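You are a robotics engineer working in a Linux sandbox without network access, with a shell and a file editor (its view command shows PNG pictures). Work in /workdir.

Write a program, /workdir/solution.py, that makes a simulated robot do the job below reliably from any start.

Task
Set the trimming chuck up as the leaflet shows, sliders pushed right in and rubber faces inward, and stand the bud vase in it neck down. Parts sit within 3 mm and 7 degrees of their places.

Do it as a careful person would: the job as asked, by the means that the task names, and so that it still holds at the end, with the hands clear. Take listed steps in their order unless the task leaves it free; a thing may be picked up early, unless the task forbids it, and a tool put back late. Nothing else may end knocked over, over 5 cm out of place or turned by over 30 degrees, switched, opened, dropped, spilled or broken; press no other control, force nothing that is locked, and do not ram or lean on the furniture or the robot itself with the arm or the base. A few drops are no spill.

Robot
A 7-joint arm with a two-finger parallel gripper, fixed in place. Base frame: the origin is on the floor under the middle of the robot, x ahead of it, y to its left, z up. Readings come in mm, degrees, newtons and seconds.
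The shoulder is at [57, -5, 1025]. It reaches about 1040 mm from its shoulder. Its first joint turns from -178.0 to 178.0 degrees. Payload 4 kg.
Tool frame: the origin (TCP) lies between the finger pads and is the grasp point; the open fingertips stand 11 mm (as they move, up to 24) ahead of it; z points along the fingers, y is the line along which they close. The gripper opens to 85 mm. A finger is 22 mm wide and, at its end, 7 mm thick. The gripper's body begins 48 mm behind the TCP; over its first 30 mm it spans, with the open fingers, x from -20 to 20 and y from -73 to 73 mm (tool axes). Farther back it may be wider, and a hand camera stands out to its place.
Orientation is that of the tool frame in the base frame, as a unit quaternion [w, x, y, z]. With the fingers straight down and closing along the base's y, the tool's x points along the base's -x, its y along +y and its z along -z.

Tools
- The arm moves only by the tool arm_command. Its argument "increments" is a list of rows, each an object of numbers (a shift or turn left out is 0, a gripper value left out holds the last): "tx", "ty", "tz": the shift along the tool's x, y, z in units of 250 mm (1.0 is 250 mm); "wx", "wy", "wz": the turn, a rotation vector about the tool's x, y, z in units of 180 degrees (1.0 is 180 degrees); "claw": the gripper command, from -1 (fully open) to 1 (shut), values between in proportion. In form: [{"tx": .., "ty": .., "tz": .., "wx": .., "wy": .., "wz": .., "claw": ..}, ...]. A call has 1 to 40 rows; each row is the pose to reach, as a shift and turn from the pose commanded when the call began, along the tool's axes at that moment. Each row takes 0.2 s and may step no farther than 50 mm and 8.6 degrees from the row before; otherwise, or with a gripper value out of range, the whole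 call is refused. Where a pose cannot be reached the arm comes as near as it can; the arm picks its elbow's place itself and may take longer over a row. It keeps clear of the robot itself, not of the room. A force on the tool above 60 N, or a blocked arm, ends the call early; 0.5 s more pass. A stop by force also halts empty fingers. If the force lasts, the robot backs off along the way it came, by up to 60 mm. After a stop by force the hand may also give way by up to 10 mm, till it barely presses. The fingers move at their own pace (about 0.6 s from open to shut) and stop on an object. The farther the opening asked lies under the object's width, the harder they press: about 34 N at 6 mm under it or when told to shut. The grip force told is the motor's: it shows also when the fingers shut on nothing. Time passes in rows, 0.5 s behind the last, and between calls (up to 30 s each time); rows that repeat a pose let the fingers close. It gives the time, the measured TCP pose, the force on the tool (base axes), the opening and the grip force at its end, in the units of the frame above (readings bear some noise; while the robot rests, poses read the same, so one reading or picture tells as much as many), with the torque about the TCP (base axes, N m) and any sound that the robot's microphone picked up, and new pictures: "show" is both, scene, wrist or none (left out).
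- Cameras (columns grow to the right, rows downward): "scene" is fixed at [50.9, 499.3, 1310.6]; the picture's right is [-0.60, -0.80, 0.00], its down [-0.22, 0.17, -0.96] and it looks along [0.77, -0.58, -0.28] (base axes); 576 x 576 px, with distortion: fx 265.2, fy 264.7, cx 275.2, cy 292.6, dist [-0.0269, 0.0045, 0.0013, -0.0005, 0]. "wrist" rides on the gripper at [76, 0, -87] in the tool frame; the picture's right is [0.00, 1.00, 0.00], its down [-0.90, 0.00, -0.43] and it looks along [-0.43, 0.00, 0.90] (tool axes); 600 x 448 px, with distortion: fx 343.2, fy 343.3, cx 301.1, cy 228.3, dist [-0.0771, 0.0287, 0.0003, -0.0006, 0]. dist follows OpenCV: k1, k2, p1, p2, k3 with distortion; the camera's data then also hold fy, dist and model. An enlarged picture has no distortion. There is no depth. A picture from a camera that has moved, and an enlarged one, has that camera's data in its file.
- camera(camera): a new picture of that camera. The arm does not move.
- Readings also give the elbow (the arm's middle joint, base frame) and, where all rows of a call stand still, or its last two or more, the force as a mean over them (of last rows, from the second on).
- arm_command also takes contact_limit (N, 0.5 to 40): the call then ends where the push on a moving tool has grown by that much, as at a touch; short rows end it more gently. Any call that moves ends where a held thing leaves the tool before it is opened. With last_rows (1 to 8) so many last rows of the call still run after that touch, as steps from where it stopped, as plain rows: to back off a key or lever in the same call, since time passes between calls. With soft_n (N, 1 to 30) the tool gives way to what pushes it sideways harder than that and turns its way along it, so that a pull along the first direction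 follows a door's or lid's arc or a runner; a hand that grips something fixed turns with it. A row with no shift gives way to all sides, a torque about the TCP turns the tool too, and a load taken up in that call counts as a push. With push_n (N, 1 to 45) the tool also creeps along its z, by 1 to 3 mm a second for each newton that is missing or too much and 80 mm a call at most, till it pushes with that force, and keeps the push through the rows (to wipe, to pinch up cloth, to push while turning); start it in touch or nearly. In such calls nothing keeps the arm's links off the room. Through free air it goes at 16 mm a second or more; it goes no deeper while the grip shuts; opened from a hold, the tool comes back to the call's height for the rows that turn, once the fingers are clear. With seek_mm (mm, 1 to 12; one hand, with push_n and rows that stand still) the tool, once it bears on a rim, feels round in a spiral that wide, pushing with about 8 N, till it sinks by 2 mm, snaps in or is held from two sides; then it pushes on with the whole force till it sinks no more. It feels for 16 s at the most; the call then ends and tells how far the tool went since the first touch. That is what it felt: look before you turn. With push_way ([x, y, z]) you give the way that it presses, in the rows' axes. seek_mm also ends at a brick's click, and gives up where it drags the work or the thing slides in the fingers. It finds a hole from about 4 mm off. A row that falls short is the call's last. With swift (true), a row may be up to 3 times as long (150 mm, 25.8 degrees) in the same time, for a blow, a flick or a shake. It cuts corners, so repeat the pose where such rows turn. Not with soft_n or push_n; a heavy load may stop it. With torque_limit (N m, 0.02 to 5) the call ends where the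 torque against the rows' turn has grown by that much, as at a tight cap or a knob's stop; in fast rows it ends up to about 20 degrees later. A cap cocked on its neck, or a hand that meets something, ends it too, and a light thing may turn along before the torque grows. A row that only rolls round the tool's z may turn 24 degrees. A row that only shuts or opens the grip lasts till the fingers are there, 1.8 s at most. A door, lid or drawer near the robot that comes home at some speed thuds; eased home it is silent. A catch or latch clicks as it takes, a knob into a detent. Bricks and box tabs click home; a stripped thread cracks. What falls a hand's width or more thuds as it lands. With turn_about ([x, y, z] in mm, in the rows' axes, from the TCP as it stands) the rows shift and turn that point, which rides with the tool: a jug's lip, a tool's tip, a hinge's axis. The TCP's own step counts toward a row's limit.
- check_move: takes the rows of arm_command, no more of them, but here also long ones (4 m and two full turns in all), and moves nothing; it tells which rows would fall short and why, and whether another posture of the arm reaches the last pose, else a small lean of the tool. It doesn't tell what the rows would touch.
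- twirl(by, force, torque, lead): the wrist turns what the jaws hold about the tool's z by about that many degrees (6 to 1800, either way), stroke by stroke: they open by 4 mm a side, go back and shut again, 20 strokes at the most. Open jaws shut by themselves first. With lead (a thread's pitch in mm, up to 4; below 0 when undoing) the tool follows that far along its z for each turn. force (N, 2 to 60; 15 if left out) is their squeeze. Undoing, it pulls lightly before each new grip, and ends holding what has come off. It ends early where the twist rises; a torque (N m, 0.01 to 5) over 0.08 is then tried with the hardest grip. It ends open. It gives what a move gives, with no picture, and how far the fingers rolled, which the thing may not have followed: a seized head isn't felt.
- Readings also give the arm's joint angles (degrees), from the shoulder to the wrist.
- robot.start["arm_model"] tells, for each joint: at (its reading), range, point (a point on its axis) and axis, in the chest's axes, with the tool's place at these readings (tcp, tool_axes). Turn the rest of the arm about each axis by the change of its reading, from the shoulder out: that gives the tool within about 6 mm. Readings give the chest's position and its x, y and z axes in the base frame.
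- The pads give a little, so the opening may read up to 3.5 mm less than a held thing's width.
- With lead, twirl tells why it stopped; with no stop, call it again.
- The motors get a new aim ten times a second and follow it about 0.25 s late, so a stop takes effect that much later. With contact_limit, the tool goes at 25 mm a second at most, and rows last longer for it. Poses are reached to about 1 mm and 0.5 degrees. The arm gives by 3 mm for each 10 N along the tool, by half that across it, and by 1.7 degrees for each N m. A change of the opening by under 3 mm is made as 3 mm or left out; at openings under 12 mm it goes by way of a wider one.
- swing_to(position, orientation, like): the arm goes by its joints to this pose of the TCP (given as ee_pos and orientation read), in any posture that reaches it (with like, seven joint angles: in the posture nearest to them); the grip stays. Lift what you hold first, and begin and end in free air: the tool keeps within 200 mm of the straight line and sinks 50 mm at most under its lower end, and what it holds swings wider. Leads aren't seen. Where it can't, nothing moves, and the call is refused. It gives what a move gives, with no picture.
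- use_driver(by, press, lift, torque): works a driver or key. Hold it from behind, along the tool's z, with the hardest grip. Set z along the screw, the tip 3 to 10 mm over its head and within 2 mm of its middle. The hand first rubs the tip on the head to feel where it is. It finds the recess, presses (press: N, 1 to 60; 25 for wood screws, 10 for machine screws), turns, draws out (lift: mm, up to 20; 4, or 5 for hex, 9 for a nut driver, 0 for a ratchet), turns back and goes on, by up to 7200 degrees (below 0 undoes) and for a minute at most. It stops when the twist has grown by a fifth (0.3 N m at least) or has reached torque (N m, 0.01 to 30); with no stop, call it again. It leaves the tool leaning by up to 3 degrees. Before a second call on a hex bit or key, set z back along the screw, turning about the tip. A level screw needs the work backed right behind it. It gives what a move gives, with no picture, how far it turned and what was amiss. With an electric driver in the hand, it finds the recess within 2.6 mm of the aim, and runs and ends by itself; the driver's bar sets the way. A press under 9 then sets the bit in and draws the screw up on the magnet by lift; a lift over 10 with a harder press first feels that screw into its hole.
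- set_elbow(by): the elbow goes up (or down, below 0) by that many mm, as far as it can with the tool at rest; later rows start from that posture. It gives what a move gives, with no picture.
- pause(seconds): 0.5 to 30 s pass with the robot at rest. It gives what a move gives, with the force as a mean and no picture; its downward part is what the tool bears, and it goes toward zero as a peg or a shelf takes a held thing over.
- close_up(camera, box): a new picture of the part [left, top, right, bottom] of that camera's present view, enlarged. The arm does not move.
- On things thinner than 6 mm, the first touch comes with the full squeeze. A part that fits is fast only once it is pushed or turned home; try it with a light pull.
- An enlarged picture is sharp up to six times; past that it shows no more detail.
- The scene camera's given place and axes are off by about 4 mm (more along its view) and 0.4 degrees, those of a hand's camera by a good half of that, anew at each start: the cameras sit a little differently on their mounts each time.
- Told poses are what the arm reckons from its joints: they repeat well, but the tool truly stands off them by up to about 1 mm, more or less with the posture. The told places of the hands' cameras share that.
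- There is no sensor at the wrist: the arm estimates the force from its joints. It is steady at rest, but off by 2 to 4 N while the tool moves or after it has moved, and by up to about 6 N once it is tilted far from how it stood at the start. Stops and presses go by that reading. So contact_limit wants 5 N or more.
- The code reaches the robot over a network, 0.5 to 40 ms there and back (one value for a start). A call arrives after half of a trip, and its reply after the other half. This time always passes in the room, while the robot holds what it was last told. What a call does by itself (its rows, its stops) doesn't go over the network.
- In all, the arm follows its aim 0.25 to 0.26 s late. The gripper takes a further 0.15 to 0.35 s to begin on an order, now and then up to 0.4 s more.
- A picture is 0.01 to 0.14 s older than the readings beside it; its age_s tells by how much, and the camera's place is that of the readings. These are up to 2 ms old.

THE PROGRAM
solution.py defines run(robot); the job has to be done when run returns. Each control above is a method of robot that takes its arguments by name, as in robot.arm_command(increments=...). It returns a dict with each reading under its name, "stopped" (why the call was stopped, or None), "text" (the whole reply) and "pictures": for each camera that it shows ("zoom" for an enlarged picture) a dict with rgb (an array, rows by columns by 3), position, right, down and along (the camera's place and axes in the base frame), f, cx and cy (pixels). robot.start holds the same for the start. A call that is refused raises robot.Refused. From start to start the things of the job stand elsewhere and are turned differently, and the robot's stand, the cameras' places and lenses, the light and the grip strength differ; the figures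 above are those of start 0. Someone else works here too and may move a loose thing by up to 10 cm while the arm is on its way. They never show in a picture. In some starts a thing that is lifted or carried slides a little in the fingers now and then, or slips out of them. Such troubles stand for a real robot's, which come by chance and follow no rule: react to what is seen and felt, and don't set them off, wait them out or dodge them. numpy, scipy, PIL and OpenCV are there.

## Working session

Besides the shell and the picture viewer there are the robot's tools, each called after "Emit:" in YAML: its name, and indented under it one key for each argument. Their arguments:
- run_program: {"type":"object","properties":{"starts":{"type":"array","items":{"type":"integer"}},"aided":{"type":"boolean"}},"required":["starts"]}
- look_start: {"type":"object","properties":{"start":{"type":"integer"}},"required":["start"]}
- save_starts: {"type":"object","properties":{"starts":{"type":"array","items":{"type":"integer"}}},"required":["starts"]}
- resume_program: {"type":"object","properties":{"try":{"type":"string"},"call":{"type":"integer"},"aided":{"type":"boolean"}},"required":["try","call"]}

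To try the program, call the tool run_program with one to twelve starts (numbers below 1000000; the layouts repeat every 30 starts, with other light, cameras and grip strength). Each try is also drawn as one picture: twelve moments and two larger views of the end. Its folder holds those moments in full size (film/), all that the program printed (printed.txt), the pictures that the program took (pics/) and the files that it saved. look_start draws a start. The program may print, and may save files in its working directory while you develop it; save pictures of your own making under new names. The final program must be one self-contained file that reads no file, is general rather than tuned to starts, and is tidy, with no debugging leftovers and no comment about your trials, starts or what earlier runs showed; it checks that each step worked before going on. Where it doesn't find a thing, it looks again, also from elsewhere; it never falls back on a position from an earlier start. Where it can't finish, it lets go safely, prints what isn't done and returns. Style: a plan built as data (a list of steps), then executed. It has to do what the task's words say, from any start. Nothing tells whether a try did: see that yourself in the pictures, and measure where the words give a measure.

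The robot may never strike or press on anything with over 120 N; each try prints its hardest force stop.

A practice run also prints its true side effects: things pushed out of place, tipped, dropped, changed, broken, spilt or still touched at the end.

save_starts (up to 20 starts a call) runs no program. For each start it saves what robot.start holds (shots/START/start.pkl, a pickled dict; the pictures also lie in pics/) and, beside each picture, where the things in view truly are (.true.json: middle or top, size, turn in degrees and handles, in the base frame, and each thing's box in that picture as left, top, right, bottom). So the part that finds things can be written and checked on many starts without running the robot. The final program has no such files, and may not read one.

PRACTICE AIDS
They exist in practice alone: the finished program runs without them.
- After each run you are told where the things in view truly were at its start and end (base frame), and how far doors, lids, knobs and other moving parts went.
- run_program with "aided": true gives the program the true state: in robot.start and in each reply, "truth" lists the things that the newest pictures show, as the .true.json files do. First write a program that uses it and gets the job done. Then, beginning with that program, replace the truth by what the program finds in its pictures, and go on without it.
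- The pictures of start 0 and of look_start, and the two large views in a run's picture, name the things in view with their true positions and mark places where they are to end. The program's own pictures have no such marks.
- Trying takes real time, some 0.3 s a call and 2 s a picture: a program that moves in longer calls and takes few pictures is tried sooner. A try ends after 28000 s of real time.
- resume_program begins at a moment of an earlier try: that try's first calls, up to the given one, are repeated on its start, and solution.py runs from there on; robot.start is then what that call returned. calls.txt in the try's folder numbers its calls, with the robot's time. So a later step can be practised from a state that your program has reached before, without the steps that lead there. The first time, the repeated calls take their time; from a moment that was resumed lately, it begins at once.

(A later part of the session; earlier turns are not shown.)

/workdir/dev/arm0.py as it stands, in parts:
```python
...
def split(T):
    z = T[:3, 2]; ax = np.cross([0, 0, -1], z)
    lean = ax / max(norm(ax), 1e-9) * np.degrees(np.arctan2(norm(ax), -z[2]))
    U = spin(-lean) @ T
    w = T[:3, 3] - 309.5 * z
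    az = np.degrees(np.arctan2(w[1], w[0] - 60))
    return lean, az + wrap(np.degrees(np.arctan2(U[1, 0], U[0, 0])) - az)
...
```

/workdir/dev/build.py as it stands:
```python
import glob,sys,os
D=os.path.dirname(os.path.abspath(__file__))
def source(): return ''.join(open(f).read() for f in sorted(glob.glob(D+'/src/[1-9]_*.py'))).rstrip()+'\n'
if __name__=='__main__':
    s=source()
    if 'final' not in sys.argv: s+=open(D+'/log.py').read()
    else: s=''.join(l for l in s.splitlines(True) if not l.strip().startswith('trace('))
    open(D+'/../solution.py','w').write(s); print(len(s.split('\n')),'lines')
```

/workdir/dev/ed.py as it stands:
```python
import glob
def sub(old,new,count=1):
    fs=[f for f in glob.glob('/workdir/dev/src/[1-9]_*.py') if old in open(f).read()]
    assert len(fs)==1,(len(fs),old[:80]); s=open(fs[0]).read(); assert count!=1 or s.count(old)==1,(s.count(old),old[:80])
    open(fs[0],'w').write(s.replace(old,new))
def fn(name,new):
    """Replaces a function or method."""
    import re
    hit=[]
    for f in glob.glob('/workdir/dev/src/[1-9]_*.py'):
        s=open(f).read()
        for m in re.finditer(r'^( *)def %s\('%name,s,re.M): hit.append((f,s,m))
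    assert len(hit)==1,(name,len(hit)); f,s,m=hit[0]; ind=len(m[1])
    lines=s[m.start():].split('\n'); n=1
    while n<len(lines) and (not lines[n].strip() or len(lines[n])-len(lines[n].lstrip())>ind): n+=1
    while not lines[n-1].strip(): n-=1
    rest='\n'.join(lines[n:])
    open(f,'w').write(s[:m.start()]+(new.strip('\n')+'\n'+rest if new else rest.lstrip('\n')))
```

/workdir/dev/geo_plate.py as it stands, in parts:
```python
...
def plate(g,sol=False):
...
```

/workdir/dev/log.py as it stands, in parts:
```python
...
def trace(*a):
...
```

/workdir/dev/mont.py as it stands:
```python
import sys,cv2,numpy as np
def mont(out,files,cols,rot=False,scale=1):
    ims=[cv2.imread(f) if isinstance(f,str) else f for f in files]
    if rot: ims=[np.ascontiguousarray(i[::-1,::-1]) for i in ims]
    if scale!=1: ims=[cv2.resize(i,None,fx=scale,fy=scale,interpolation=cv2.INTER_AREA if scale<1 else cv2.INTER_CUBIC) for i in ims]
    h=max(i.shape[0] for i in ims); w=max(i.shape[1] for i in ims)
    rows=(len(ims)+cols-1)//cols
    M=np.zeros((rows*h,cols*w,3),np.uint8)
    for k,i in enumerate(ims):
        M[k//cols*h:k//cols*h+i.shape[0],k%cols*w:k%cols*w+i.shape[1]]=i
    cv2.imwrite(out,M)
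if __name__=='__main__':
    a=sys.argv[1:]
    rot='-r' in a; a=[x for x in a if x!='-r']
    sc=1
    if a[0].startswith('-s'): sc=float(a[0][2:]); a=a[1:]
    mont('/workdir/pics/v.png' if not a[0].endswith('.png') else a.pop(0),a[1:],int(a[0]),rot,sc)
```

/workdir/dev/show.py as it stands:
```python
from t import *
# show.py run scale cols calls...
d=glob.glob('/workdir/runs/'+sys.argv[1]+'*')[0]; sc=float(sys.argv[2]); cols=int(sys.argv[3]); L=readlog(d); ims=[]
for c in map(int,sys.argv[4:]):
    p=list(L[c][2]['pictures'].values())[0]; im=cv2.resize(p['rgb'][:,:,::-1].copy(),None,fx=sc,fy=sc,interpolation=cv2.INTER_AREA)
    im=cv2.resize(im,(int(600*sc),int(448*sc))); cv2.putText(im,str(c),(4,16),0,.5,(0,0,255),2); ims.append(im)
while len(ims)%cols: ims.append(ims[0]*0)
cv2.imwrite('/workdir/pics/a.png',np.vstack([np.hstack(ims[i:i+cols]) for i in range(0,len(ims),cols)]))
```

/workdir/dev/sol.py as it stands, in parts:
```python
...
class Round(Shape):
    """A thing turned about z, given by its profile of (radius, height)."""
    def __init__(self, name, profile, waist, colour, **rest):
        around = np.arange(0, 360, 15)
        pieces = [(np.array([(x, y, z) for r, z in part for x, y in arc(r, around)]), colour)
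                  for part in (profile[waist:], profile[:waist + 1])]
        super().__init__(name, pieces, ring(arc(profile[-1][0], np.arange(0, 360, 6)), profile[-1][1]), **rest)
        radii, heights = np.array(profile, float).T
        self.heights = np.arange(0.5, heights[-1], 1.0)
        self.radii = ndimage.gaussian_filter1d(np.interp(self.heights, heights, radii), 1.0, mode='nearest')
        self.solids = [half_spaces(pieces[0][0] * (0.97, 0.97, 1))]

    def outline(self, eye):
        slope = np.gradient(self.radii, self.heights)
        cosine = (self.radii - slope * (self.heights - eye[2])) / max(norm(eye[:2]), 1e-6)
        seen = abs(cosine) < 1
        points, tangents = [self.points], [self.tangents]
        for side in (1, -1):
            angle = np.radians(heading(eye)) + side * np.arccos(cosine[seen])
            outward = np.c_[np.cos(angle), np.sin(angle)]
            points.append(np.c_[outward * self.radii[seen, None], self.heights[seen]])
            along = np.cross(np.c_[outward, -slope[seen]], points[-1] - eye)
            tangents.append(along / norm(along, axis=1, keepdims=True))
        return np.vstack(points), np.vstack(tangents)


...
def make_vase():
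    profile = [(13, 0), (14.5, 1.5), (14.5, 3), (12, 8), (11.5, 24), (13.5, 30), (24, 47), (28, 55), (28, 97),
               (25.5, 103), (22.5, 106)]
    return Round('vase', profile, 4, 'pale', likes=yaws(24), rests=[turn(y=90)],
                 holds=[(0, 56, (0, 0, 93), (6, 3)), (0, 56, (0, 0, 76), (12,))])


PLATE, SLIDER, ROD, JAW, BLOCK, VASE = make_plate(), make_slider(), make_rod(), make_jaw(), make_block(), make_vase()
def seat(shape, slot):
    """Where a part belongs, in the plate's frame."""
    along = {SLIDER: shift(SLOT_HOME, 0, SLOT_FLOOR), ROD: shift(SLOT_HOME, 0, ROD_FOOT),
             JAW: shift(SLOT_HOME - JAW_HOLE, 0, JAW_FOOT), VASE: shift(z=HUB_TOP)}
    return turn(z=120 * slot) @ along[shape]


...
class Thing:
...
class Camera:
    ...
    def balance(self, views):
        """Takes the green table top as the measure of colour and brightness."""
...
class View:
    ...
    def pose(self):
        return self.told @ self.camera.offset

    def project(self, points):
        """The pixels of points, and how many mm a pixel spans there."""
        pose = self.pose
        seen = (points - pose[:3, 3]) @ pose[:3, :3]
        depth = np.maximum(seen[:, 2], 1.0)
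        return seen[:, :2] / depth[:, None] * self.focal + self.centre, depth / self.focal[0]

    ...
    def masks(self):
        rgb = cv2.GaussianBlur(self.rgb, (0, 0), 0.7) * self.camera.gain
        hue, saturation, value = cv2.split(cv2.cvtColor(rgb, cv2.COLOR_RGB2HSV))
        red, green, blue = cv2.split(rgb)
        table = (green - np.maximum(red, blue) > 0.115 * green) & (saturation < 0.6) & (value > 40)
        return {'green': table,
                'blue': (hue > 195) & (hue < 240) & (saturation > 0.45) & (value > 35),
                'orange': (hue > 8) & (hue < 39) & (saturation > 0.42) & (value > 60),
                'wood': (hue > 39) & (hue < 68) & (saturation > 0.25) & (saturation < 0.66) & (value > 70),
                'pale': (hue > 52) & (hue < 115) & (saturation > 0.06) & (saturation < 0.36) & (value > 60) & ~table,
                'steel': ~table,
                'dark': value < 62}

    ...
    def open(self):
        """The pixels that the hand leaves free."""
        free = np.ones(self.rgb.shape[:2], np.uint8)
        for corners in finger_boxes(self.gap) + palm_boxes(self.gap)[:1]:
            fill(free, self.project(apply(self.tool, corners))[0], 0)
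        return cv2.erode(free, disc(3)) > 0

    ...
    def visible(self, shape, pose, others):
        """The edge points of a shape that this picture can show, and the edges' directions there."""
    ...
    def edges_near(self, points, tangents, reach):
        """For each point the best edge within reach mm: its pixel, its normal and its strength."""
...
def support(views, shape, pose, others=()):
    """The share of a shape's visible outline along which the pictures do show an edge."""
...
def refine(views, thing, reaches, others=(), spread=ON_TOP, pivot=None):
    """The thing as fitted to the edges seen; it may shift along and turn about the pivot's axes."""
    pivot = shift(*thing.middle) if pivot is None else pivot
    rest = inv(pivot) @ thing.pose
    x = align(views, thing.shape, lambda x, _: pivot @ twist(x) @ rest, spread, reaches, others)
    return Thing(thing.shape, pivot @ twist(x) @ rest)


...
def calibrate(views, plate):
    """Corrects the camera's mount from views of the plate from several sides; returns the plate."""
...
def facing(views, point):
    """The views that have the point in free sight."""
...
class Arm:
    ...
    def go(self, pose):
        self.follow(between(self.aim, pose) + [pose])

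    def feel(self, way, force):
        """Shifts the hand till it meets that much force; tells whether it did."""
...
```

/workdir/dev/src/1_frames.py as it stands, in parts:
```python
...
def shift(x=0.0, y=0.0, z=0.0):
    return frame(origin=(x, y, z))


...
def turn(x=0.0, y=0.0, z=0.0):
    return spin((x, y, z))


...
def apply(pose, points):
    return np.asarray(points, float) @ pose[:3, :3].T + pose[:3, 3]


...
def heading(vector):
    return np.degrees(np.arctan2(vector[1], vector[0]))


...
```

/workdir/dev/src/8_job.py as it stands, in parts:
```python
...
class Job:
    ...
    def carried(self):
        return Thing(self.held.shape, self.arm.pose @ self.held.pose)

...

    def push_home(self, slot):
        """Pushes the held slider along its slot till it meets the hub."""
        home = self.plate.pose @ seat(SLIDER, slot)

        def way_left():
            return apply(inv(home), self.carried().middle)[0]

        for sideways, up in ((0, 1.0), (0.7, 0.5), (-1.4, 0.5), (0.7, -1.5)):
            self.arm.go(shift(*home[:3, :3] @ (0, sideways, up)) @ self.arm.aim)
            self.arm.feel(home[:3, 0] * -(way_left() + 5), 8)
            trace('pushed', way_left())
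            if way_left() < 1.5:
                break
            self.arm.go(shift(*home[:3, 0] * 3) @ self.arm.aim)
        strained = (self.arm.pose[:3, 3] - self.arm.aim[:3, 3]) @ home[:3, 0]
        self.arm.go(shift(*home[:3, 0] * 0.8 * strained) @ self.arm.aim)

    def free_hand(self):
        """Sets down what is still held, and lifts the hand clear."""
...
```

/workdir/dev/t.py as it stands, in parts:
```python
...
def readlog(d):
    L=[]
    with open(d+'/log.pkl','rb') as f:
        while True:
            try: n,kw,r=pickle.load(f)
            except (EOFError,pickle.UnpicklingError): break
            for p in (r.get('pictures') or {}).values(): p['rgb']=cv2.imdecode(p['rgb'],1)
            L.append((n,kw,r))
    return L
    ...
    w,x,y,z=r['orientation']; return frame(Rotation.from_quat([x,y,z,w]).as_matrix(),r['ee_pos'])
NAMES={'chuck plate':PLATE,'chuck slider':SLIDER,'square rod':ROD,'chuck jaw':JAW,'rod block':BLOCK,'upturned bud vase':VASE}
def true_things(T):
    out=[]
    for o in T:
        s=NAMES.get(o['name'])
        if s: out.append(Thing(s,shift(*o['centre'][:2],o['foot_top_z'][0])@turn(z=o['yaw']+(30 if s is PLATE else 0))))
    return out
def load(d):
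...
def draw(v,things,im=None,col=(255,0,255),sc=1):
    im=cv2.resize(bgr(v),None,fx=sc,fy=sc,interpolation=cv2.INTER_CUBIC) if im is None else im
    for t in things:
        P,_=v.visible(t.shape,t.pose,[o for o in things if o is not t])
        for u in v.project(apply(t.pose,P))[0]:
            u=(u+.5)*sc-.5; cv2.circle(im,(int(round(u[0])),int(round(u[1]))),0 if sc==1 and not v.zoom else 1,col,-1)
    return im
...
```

View /workdir/runs/016_start0/film.png

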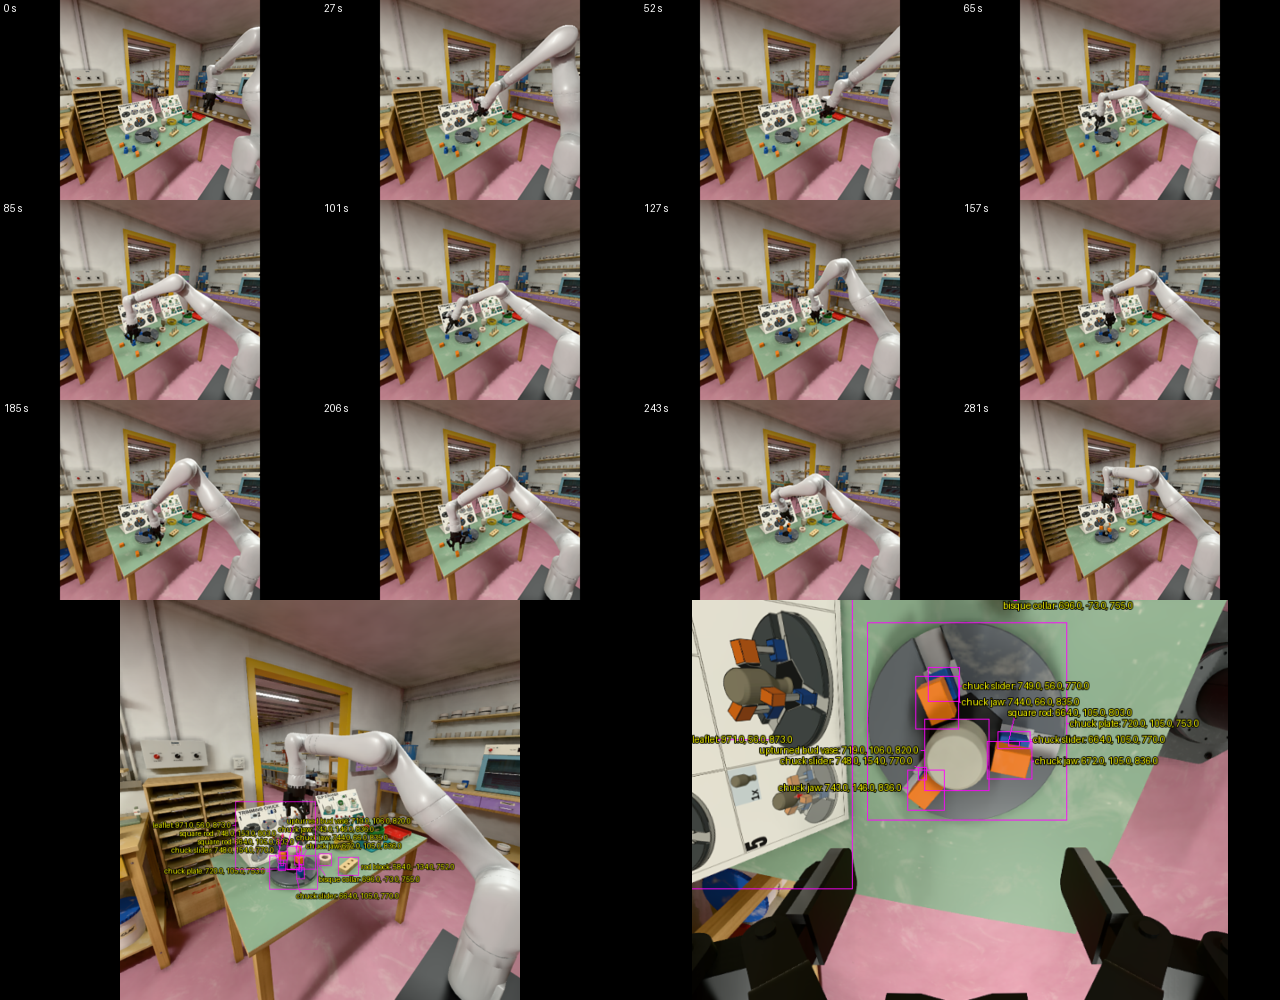

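```bash
cd /workdir/dev; cat > ev.py <<'EOF'
from t import *
# final true errors of aided runs, relative to the plate
for d in sorted(sum((glob.glob('/workdir/runs/'+a+'*') for a in sys.argv[1:]),[]),key=lambda d:(d.split('_start')[0],int(d.split('start')[1]))):
    T=[]
    with open(d+'/log.pkl','rb') as f:
        R=[]
        while True:
            try: R.append(pickle.load(f)[2].get('truth'))
            except EOFError: break
    for t in [t for t in R if t][::-1][:8]:
        for o in t:
            if o['name'] in NAMES and not any(q['name']==o['name'] and norm(np.subtract(q['centre'],o['centre']))<9 for q in T): T.append(o)
    pl=[o for o in T if o['name']=='chuck plate'][0]; P=shift(*pl['centre'][:2],740)@turn(z=pl['yaw']+30); out=[]; worst=0
    for s in (SLIDER,ROD,JAW,VASE):
        for k in range(1 if s is VASE else 3):
            g=P@seat(s,k); m=apply(g,s.middle); c=[o for o in T if NAMES[o['name']] is s]
            if not c: out.append('?'); continue
            o=min(c,key=lambda o:norm(o['centre']-m)); per={SLIDER:180,ROD:90,JAW:360,VASE:1e-9}[s]
            yaw=(o['yaw']-heading(g[:,0])+per/2)%per-per/2
            out.append('%s%.1f/%d%s'%(s.name[0],norm(o['centre']-m),o['tilt'],'y%.0f'%yaw if abs(yaw)>1.5 else ''))
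    print(os.path.basename(d),len(R),*out,'| troubles',open(d+'/trace.txt').read().count('TROUBLE'))
EOF
python3 ev.py 016; python3 - <<'EOF'
from t import *
L=readlog('/workdir/runs/016_start1')
for c in range(37,53): print(c,L[c][0],L[c][2].get('ee_pos'),L[c][2].get('ft_force'),L[c][2].get('moment'),str(L[c][2]['stopped'])[:30])
EOF
python3 show.py 016_start1 1 2 54 82
```

```text
016_start0 204 s1.1/0 s0.5/0 s0.2/0 r1.1/2 r0.5/0 r0.2/0 j2.8/6 j1.2/4 j0.2/4 v1.4/0 | troubles 0
016_start1 141 s99.1/0y-60 s2.2/0 s98.6/0y60 r195.0/0y29 r285.6/0 r225.7/0y-31 j243.9/0y162 j168.0/0y42 j217.1/0y-78 v272.0/0 | troubles 4
016_start2 210 s1.2/0 s0.3/0 s0.2/0 r1.5/1 r0.3/1 r1.0/1 j1.2/5 j1.0/4 j1.3/4 v1.0/0 | troubles 0
016_start3 204 s0.5/0 s1.1/0 s1.4/0 r0.5/0 r1.1/2 r1.4/0 j1.2/4 j1.6/5 j1.0/4 v1.4/0 | troubles 0
37 arm_command [578.2, 164.9, 825.3] [0.7, 3.2, -2.1] [-0.47, 0.06, 0.03] None
38 arm_command [578.0, 164.9, 795.4] [0.2, 1.9, -0.6] [-0.36, 0.2, -0.05] stopped in row 2: the force on
39 arm_command [578.1, 164.9, 796.2] [0.0, 1.4, -1.3] [-0.28, 0.09, 0.02] None
40 arm_command [559.2, 129.0, 796.5] [1.8, 1.6, -3.5] [0.06, 0.19, 0.03] stopped in row 2: the force on
41 arm_command [561.1, 131.0, 796.3] [0.8, 1.7, -1.9] [-0.19, 0.09, -0.11] None
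42 arm_command [560.6, 131.4, 796.6] [0.9, 1.3, -2.4] [-0.29, -0.02, -0.14] None
43 arm_command [559.0, 129.1, 796.3] [1.2, 2.6, -1.8] [-0.43, 0.11, -0.02] stopped in row 1: the force on
44 arm_command [560.8, 131.1, 796.5] [1.2, 0.5, -4.4] [-0.23, 0.13, 0.02] None
45 arm_command [561.2, 130.5, 796.3] [0.4, 1.4, -5.9] [-0.26, 0.1, 0.02] None
46 arm_command [560.2, 128.3, 796.5] [0.1, 3.8, -5.3] [-0.41, -0.08, -0.02] stopped in row 1: the force on
47 arm_command [561.1, 130.0, 796.5] [-0.3, 2.5, -4.8] [-0.5, 0.18, -0.09] None
48 arm_command [560.9, 131.0, 796.7] [0.9, 1.0, -2.3] [-0.23, 0.06, -0.1] None
49 arm_command [559.0, 128.7, 796.3] [0.1, 4.7, -1.3] [-0.54, -0.09, -0.03] stopped in row 1: the force on
50 arm_command [560.2, 130.8, 796.0] [0.8, 0.2, -3.5] [0.02, 0.12, -0.01] None
51 arm_command [560.2, 130.8, 796.2] [0.8, 0.0, -3.5] [0.04, 0.1, 0.0] None
52 arm_command [560.2, 130.8, 796.2] [0.9, 0.1, -3.2] [0.02, 0.12, -0.01] None
```

View /workdir/pics/a.png

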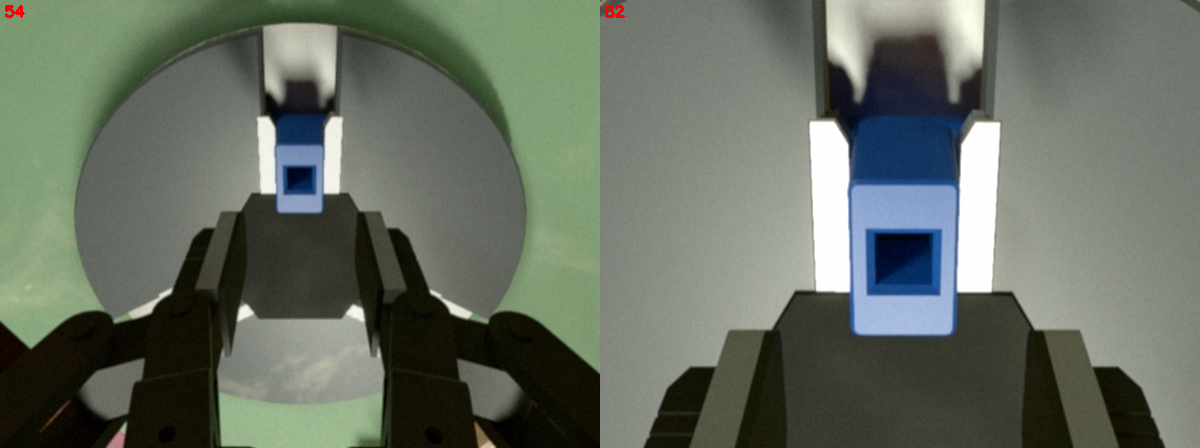

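```bash
cd /workdir/dev; python3 - <<'EOF'
from ed import *
sub("(hue > 195) & (hue < 240) & (saturation > 0.45) & (value > 35)","(hue > 195) & (hue < 245) & (saturation > np.where(value > 150, 0.24, 0.45)) & (value > 35)")
fn('push_home','''
    def push_home(self, slot):
        """Pushes the held slider along its slot till it meets the hub."""
        home = self.plate.pose @ seat(SLIDER, slot)
        outward = home[:3, 0]

        def way_left():
            return (self.carried().middle - home[:3, 3]) @ outward

        for easing in ((0, 0, 1.0), (3, 0.7, 0.5), (3, -1.4, 0.5), (3, 0.7, -1.5)):
            self.arm.go(shift(*home[:3, :3] @ easing) @ self.arm.aim)
            self.arm.feel(-outward * (way_left() + 6), 8)
            trace('pushed', way_left())
            if way_left() < 3:
                break
        strained = (self.arm.pose[:3, 3] - self.arm.aim[:3, 3]) @ outward
        self.arm.go(shift(*outward * (strained - 1)) @ self.arm.aim)
''')
EOF
cat > rp.py <<'EOF'
from t import *
def calibrated(d):
    V,cam,T=load(d); cam.balance(V[:6]); L=readlog(d)
    pl=[t for t in true_things(V[7].truth or T) if t.shape is PLATE][0]; pl=calibrate(V[:10],pl)
    return {x.call:x for x in V},pl,L
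def truth_at(v,shape): return [t for t in true_things(v.truth) if t.shape is shape]
EOF
python3 - <<'EOF'
from rp import *
v,pl,L=calibrated('/workdir/runs/016_start0'); ims=[]
for c in (181,189,194,199,201,203):
    x=v[c]; t=truth_at(x,VASE)[0]; t=refine([x],t,(3,1.5),(),(2,2,.01,.01,.01,.01))
    im=draw(x,[t]); ims.append(cv2.resize(im,(500,374)))
cv2.imwrite('/workdir/pics/a.png',np.vstack([np.hstack(ims[:3]),np.hstack(ims[3:])]))
EOF
```

```text
(no output)
```

View /workdir/pics/a.png

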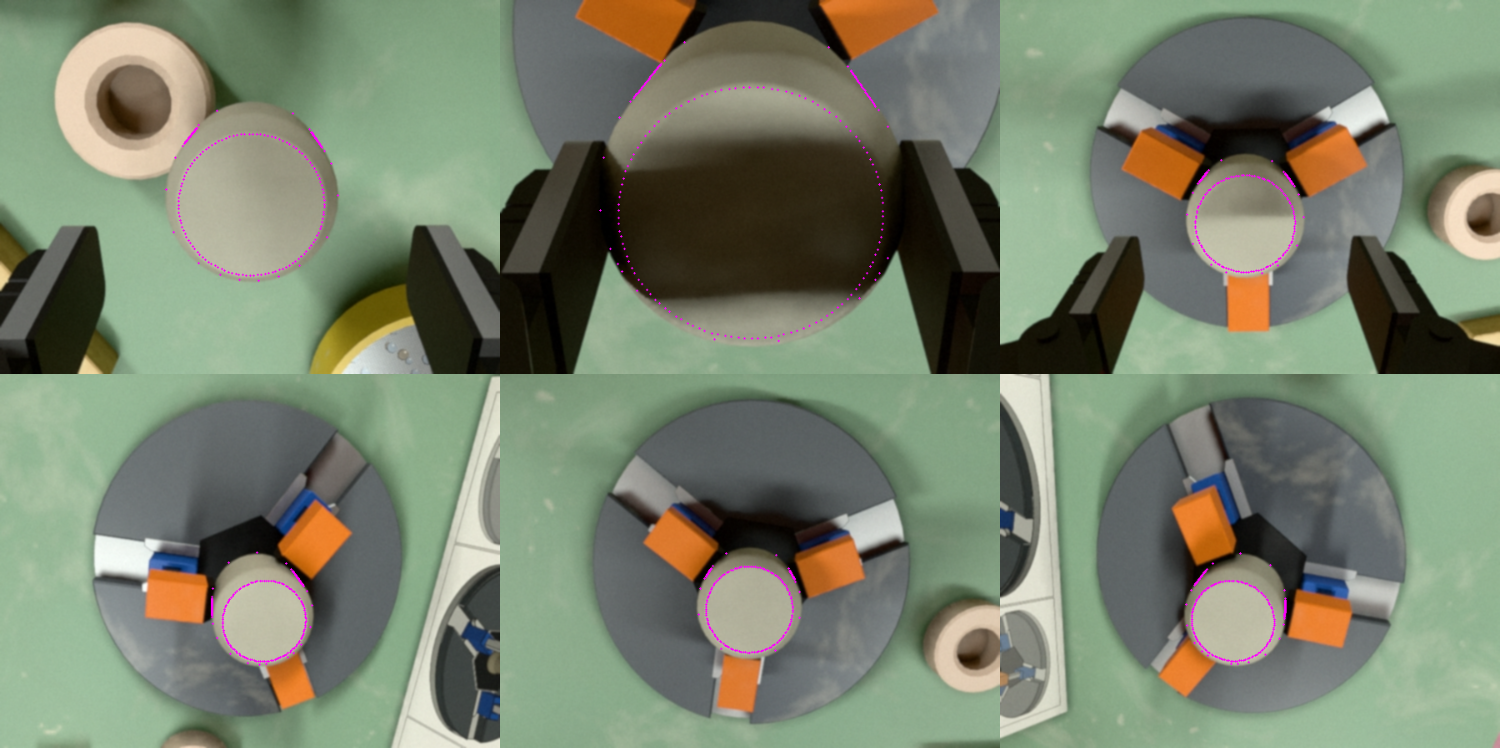

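```bash
cd /workdir/dev; python3 - <<'EOF'
from ed import *
sub("""        self.heights = np.arange(0.5, heights[-1], 1.0)
        self.radii = ndimage.gaussian_filter1d(np.interp(self.heights, heights, radii), 1.0, mode='nearest')""",
"""        self.heights = np.arange(0.5, heights[-1] - 0.5, 0.05)
        self.radii = ndimage.gaussian_filter1d(np.interp(self.heights, heights, radii), 16, mode='nearest')""")
sub("""            points.append(np.c_[outward * self.radii[seen, None], self.heights[seen]])
            along = np.cross(np.c_[outward, -slope[seen]], points[-1] - eye)
            tangents.append(along / norm(along, axis=1, keepdims=True))""",
"""            rim = np.c_[outward * self.radii[seen, None], self.heights[seen]]
            spaced = np.flatnonzero(np.diff(np.cumsum(norm(np.diff(rim, axis=0), axis=1)) // 2))
            along = np.cross(np.c_[outward, -slope[seen]], rim - eye)[spaced]
            points.append(rim[spaced])
            tangents.append(along / norm(along, axis=1, keepdims=True))""")
EOF
cat > vf.py <<'EOF'
from rp import *
from scipy.optimize import least_squares
G=[]
for d in ('0','2','3'):
    v,pl,L=calibrated('/workdir/runs/016_start'+d); cs=sorted(v); tr=open('/workdir/runs/016_start%s/trace.txt'%d).read()
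    look=[int(l.split()[0]) for l in tr.split('\n') if ' look ' in l][-1]
    for grp in ([look],[look+4],cs[-4:],cs[:6]):
        vs=[v[c] for c in grp]; t=[t for x in vs for t in truth_at(x,VASE)][0]; t.pose[2,3]+=pl.pose[2,3]-740
        G.append([facing(vs,t.middle),t])
def mk(p):
    return Round('vase',[(13, 0), (14.5, 1.5), (14.5, 3), (12, 8), (11.5, 24), (13.5, 30), (p[0], 47),(p[7],51), (p[1], 55),(p[2],60), (p[2], 93),(p[3],97),(p[4],100),(p[5], 103), (p[6], 106)],4,'pale')
p=np.array([24,28,28,28,26.8,25.5,22.5,26.]); p0=p.copy()
for it in range(4):
    S=mk(p); M=[]
    for g in G:
        g[1]=refine(g[0],Thing(S,g[1].pose),(3,1.5),(),(2,2,.01,.01,.01,.01))
        for x in g[0]:
            P,Tn=x.visible(S,g[1].pose,()); 
            if not len(P): continue
            f,n,s=x.edges_near(apply(g[1].pose,P),Tn,1.5); px,sc=x.project(apply(g[1].pose,P)); ok=s>4
            rad=np.c_[P[:,:2]/norm(P[:,:2],axis=1,keepdims=True),np.zeros(len(P))]
            gain=((x.project(apply(g[1].pose,P+rad))[0]-px)*n).sum(1); dr=((f-px)*n).sum(1)/gain
            M+=[np.c_[P[ok,2],dr[ok],sc[ok]]]
    M=np.vstack(M); M=M[abs(M[:,1])<2]
    def rr(p,z): S=[(0,13),(30,13.5),(47,p[0]),(51,p[7]),(55,p[1]),(60,p[2]),(93,p[2]),(97,p[3]),(100,p[4]),(103,p[5]),(106,p[6])]; return np.interp(z,*np.array(S).T)
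    pp=p.copy(); p=least_squares(lambda q:np.r_[(rr(q,M[:,0])-rr(pp,M[:,0])-M[:,1])/np.maximum(M[:,2],.3),(q-p0)],p,loss='cauchy').x
    print(p,[ '%.2f'%support(g[0],S,g[1].pose) for g in G])
for a,b in ((0,5),(5,20),(20,32),(32,45),(45,50),(50,55),(55,60),(60,75),(75,90),(90,97),(97,101),(101,105.9),(105.9,107)):
    m=M[(M[:,0]>=a)&(M[:,0]<b)]; print(a,b,len(m),np.median(m[:,1]).round(2) if len(m) else '',end=' | ')
EOF
python3 vf.py
```

```text
[24.06 27.96 28.24 28.26 27.3  25.36 23.31 25.99] ['0.69', '0.81', '0.64', '0.79', '0.65', '0.81', '0.67', '0.85', '0.49', '0.60', '0.55', '0.73']
[23.58 28.15 28.14 28.24 27.13 25.38 23.32 25.65] ['0.95', '0.84', '0.88', '0.82', '0.92', '0.81', '0.87', '0.84', '0.89', '0.75', '0.83', '0.71']
[24.02 28.05 28.18 28.23 27.14 25.33 23.34 25.38] ['0.96', '0.85', '0.89', '0.84', '0.93', '0.82', '0.87', '0.85', '0.89', '0.76', '0.83', '0.74']
[24.28 27.91 28.15 28.21 27.13 25.22 23.33 25.68] ['0.96', '0.84', '0.88', '0.81', '0.92', '0.82', '0.87', '0.86', '0.89', '0.74', '0.83', '0.72']
0 5 106 -0.02 | 5 20 14 -0.58 | 20 32 0  | 32 45 8 1.88 | 45 50 83 0.32 | 50 55 142 -0.12 | 55 60 383 -0.11 | 60 75 317 -0.06 | 75 90 310 -0.07 | 90 97 415 -0.08 | 97 101 536 0.01 | 101 105.9 363 -0.04 | 105.9 107 1576 -0.03 | 
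```

```bash
cd /workdir/dev; python3 - <<'EOF'
from ed import *
sub("(24, 47), (28, 55), (28, 97),\n               (25.5, 103), (22.5, 106)]","(24, 47), (28, 55), (28, 97.5),\n               (27.1, 100), (25.3, 103), (23.3, 106)]")
EOF
cd ..; python3 dev/build.py
```

```text
1491 lines
```

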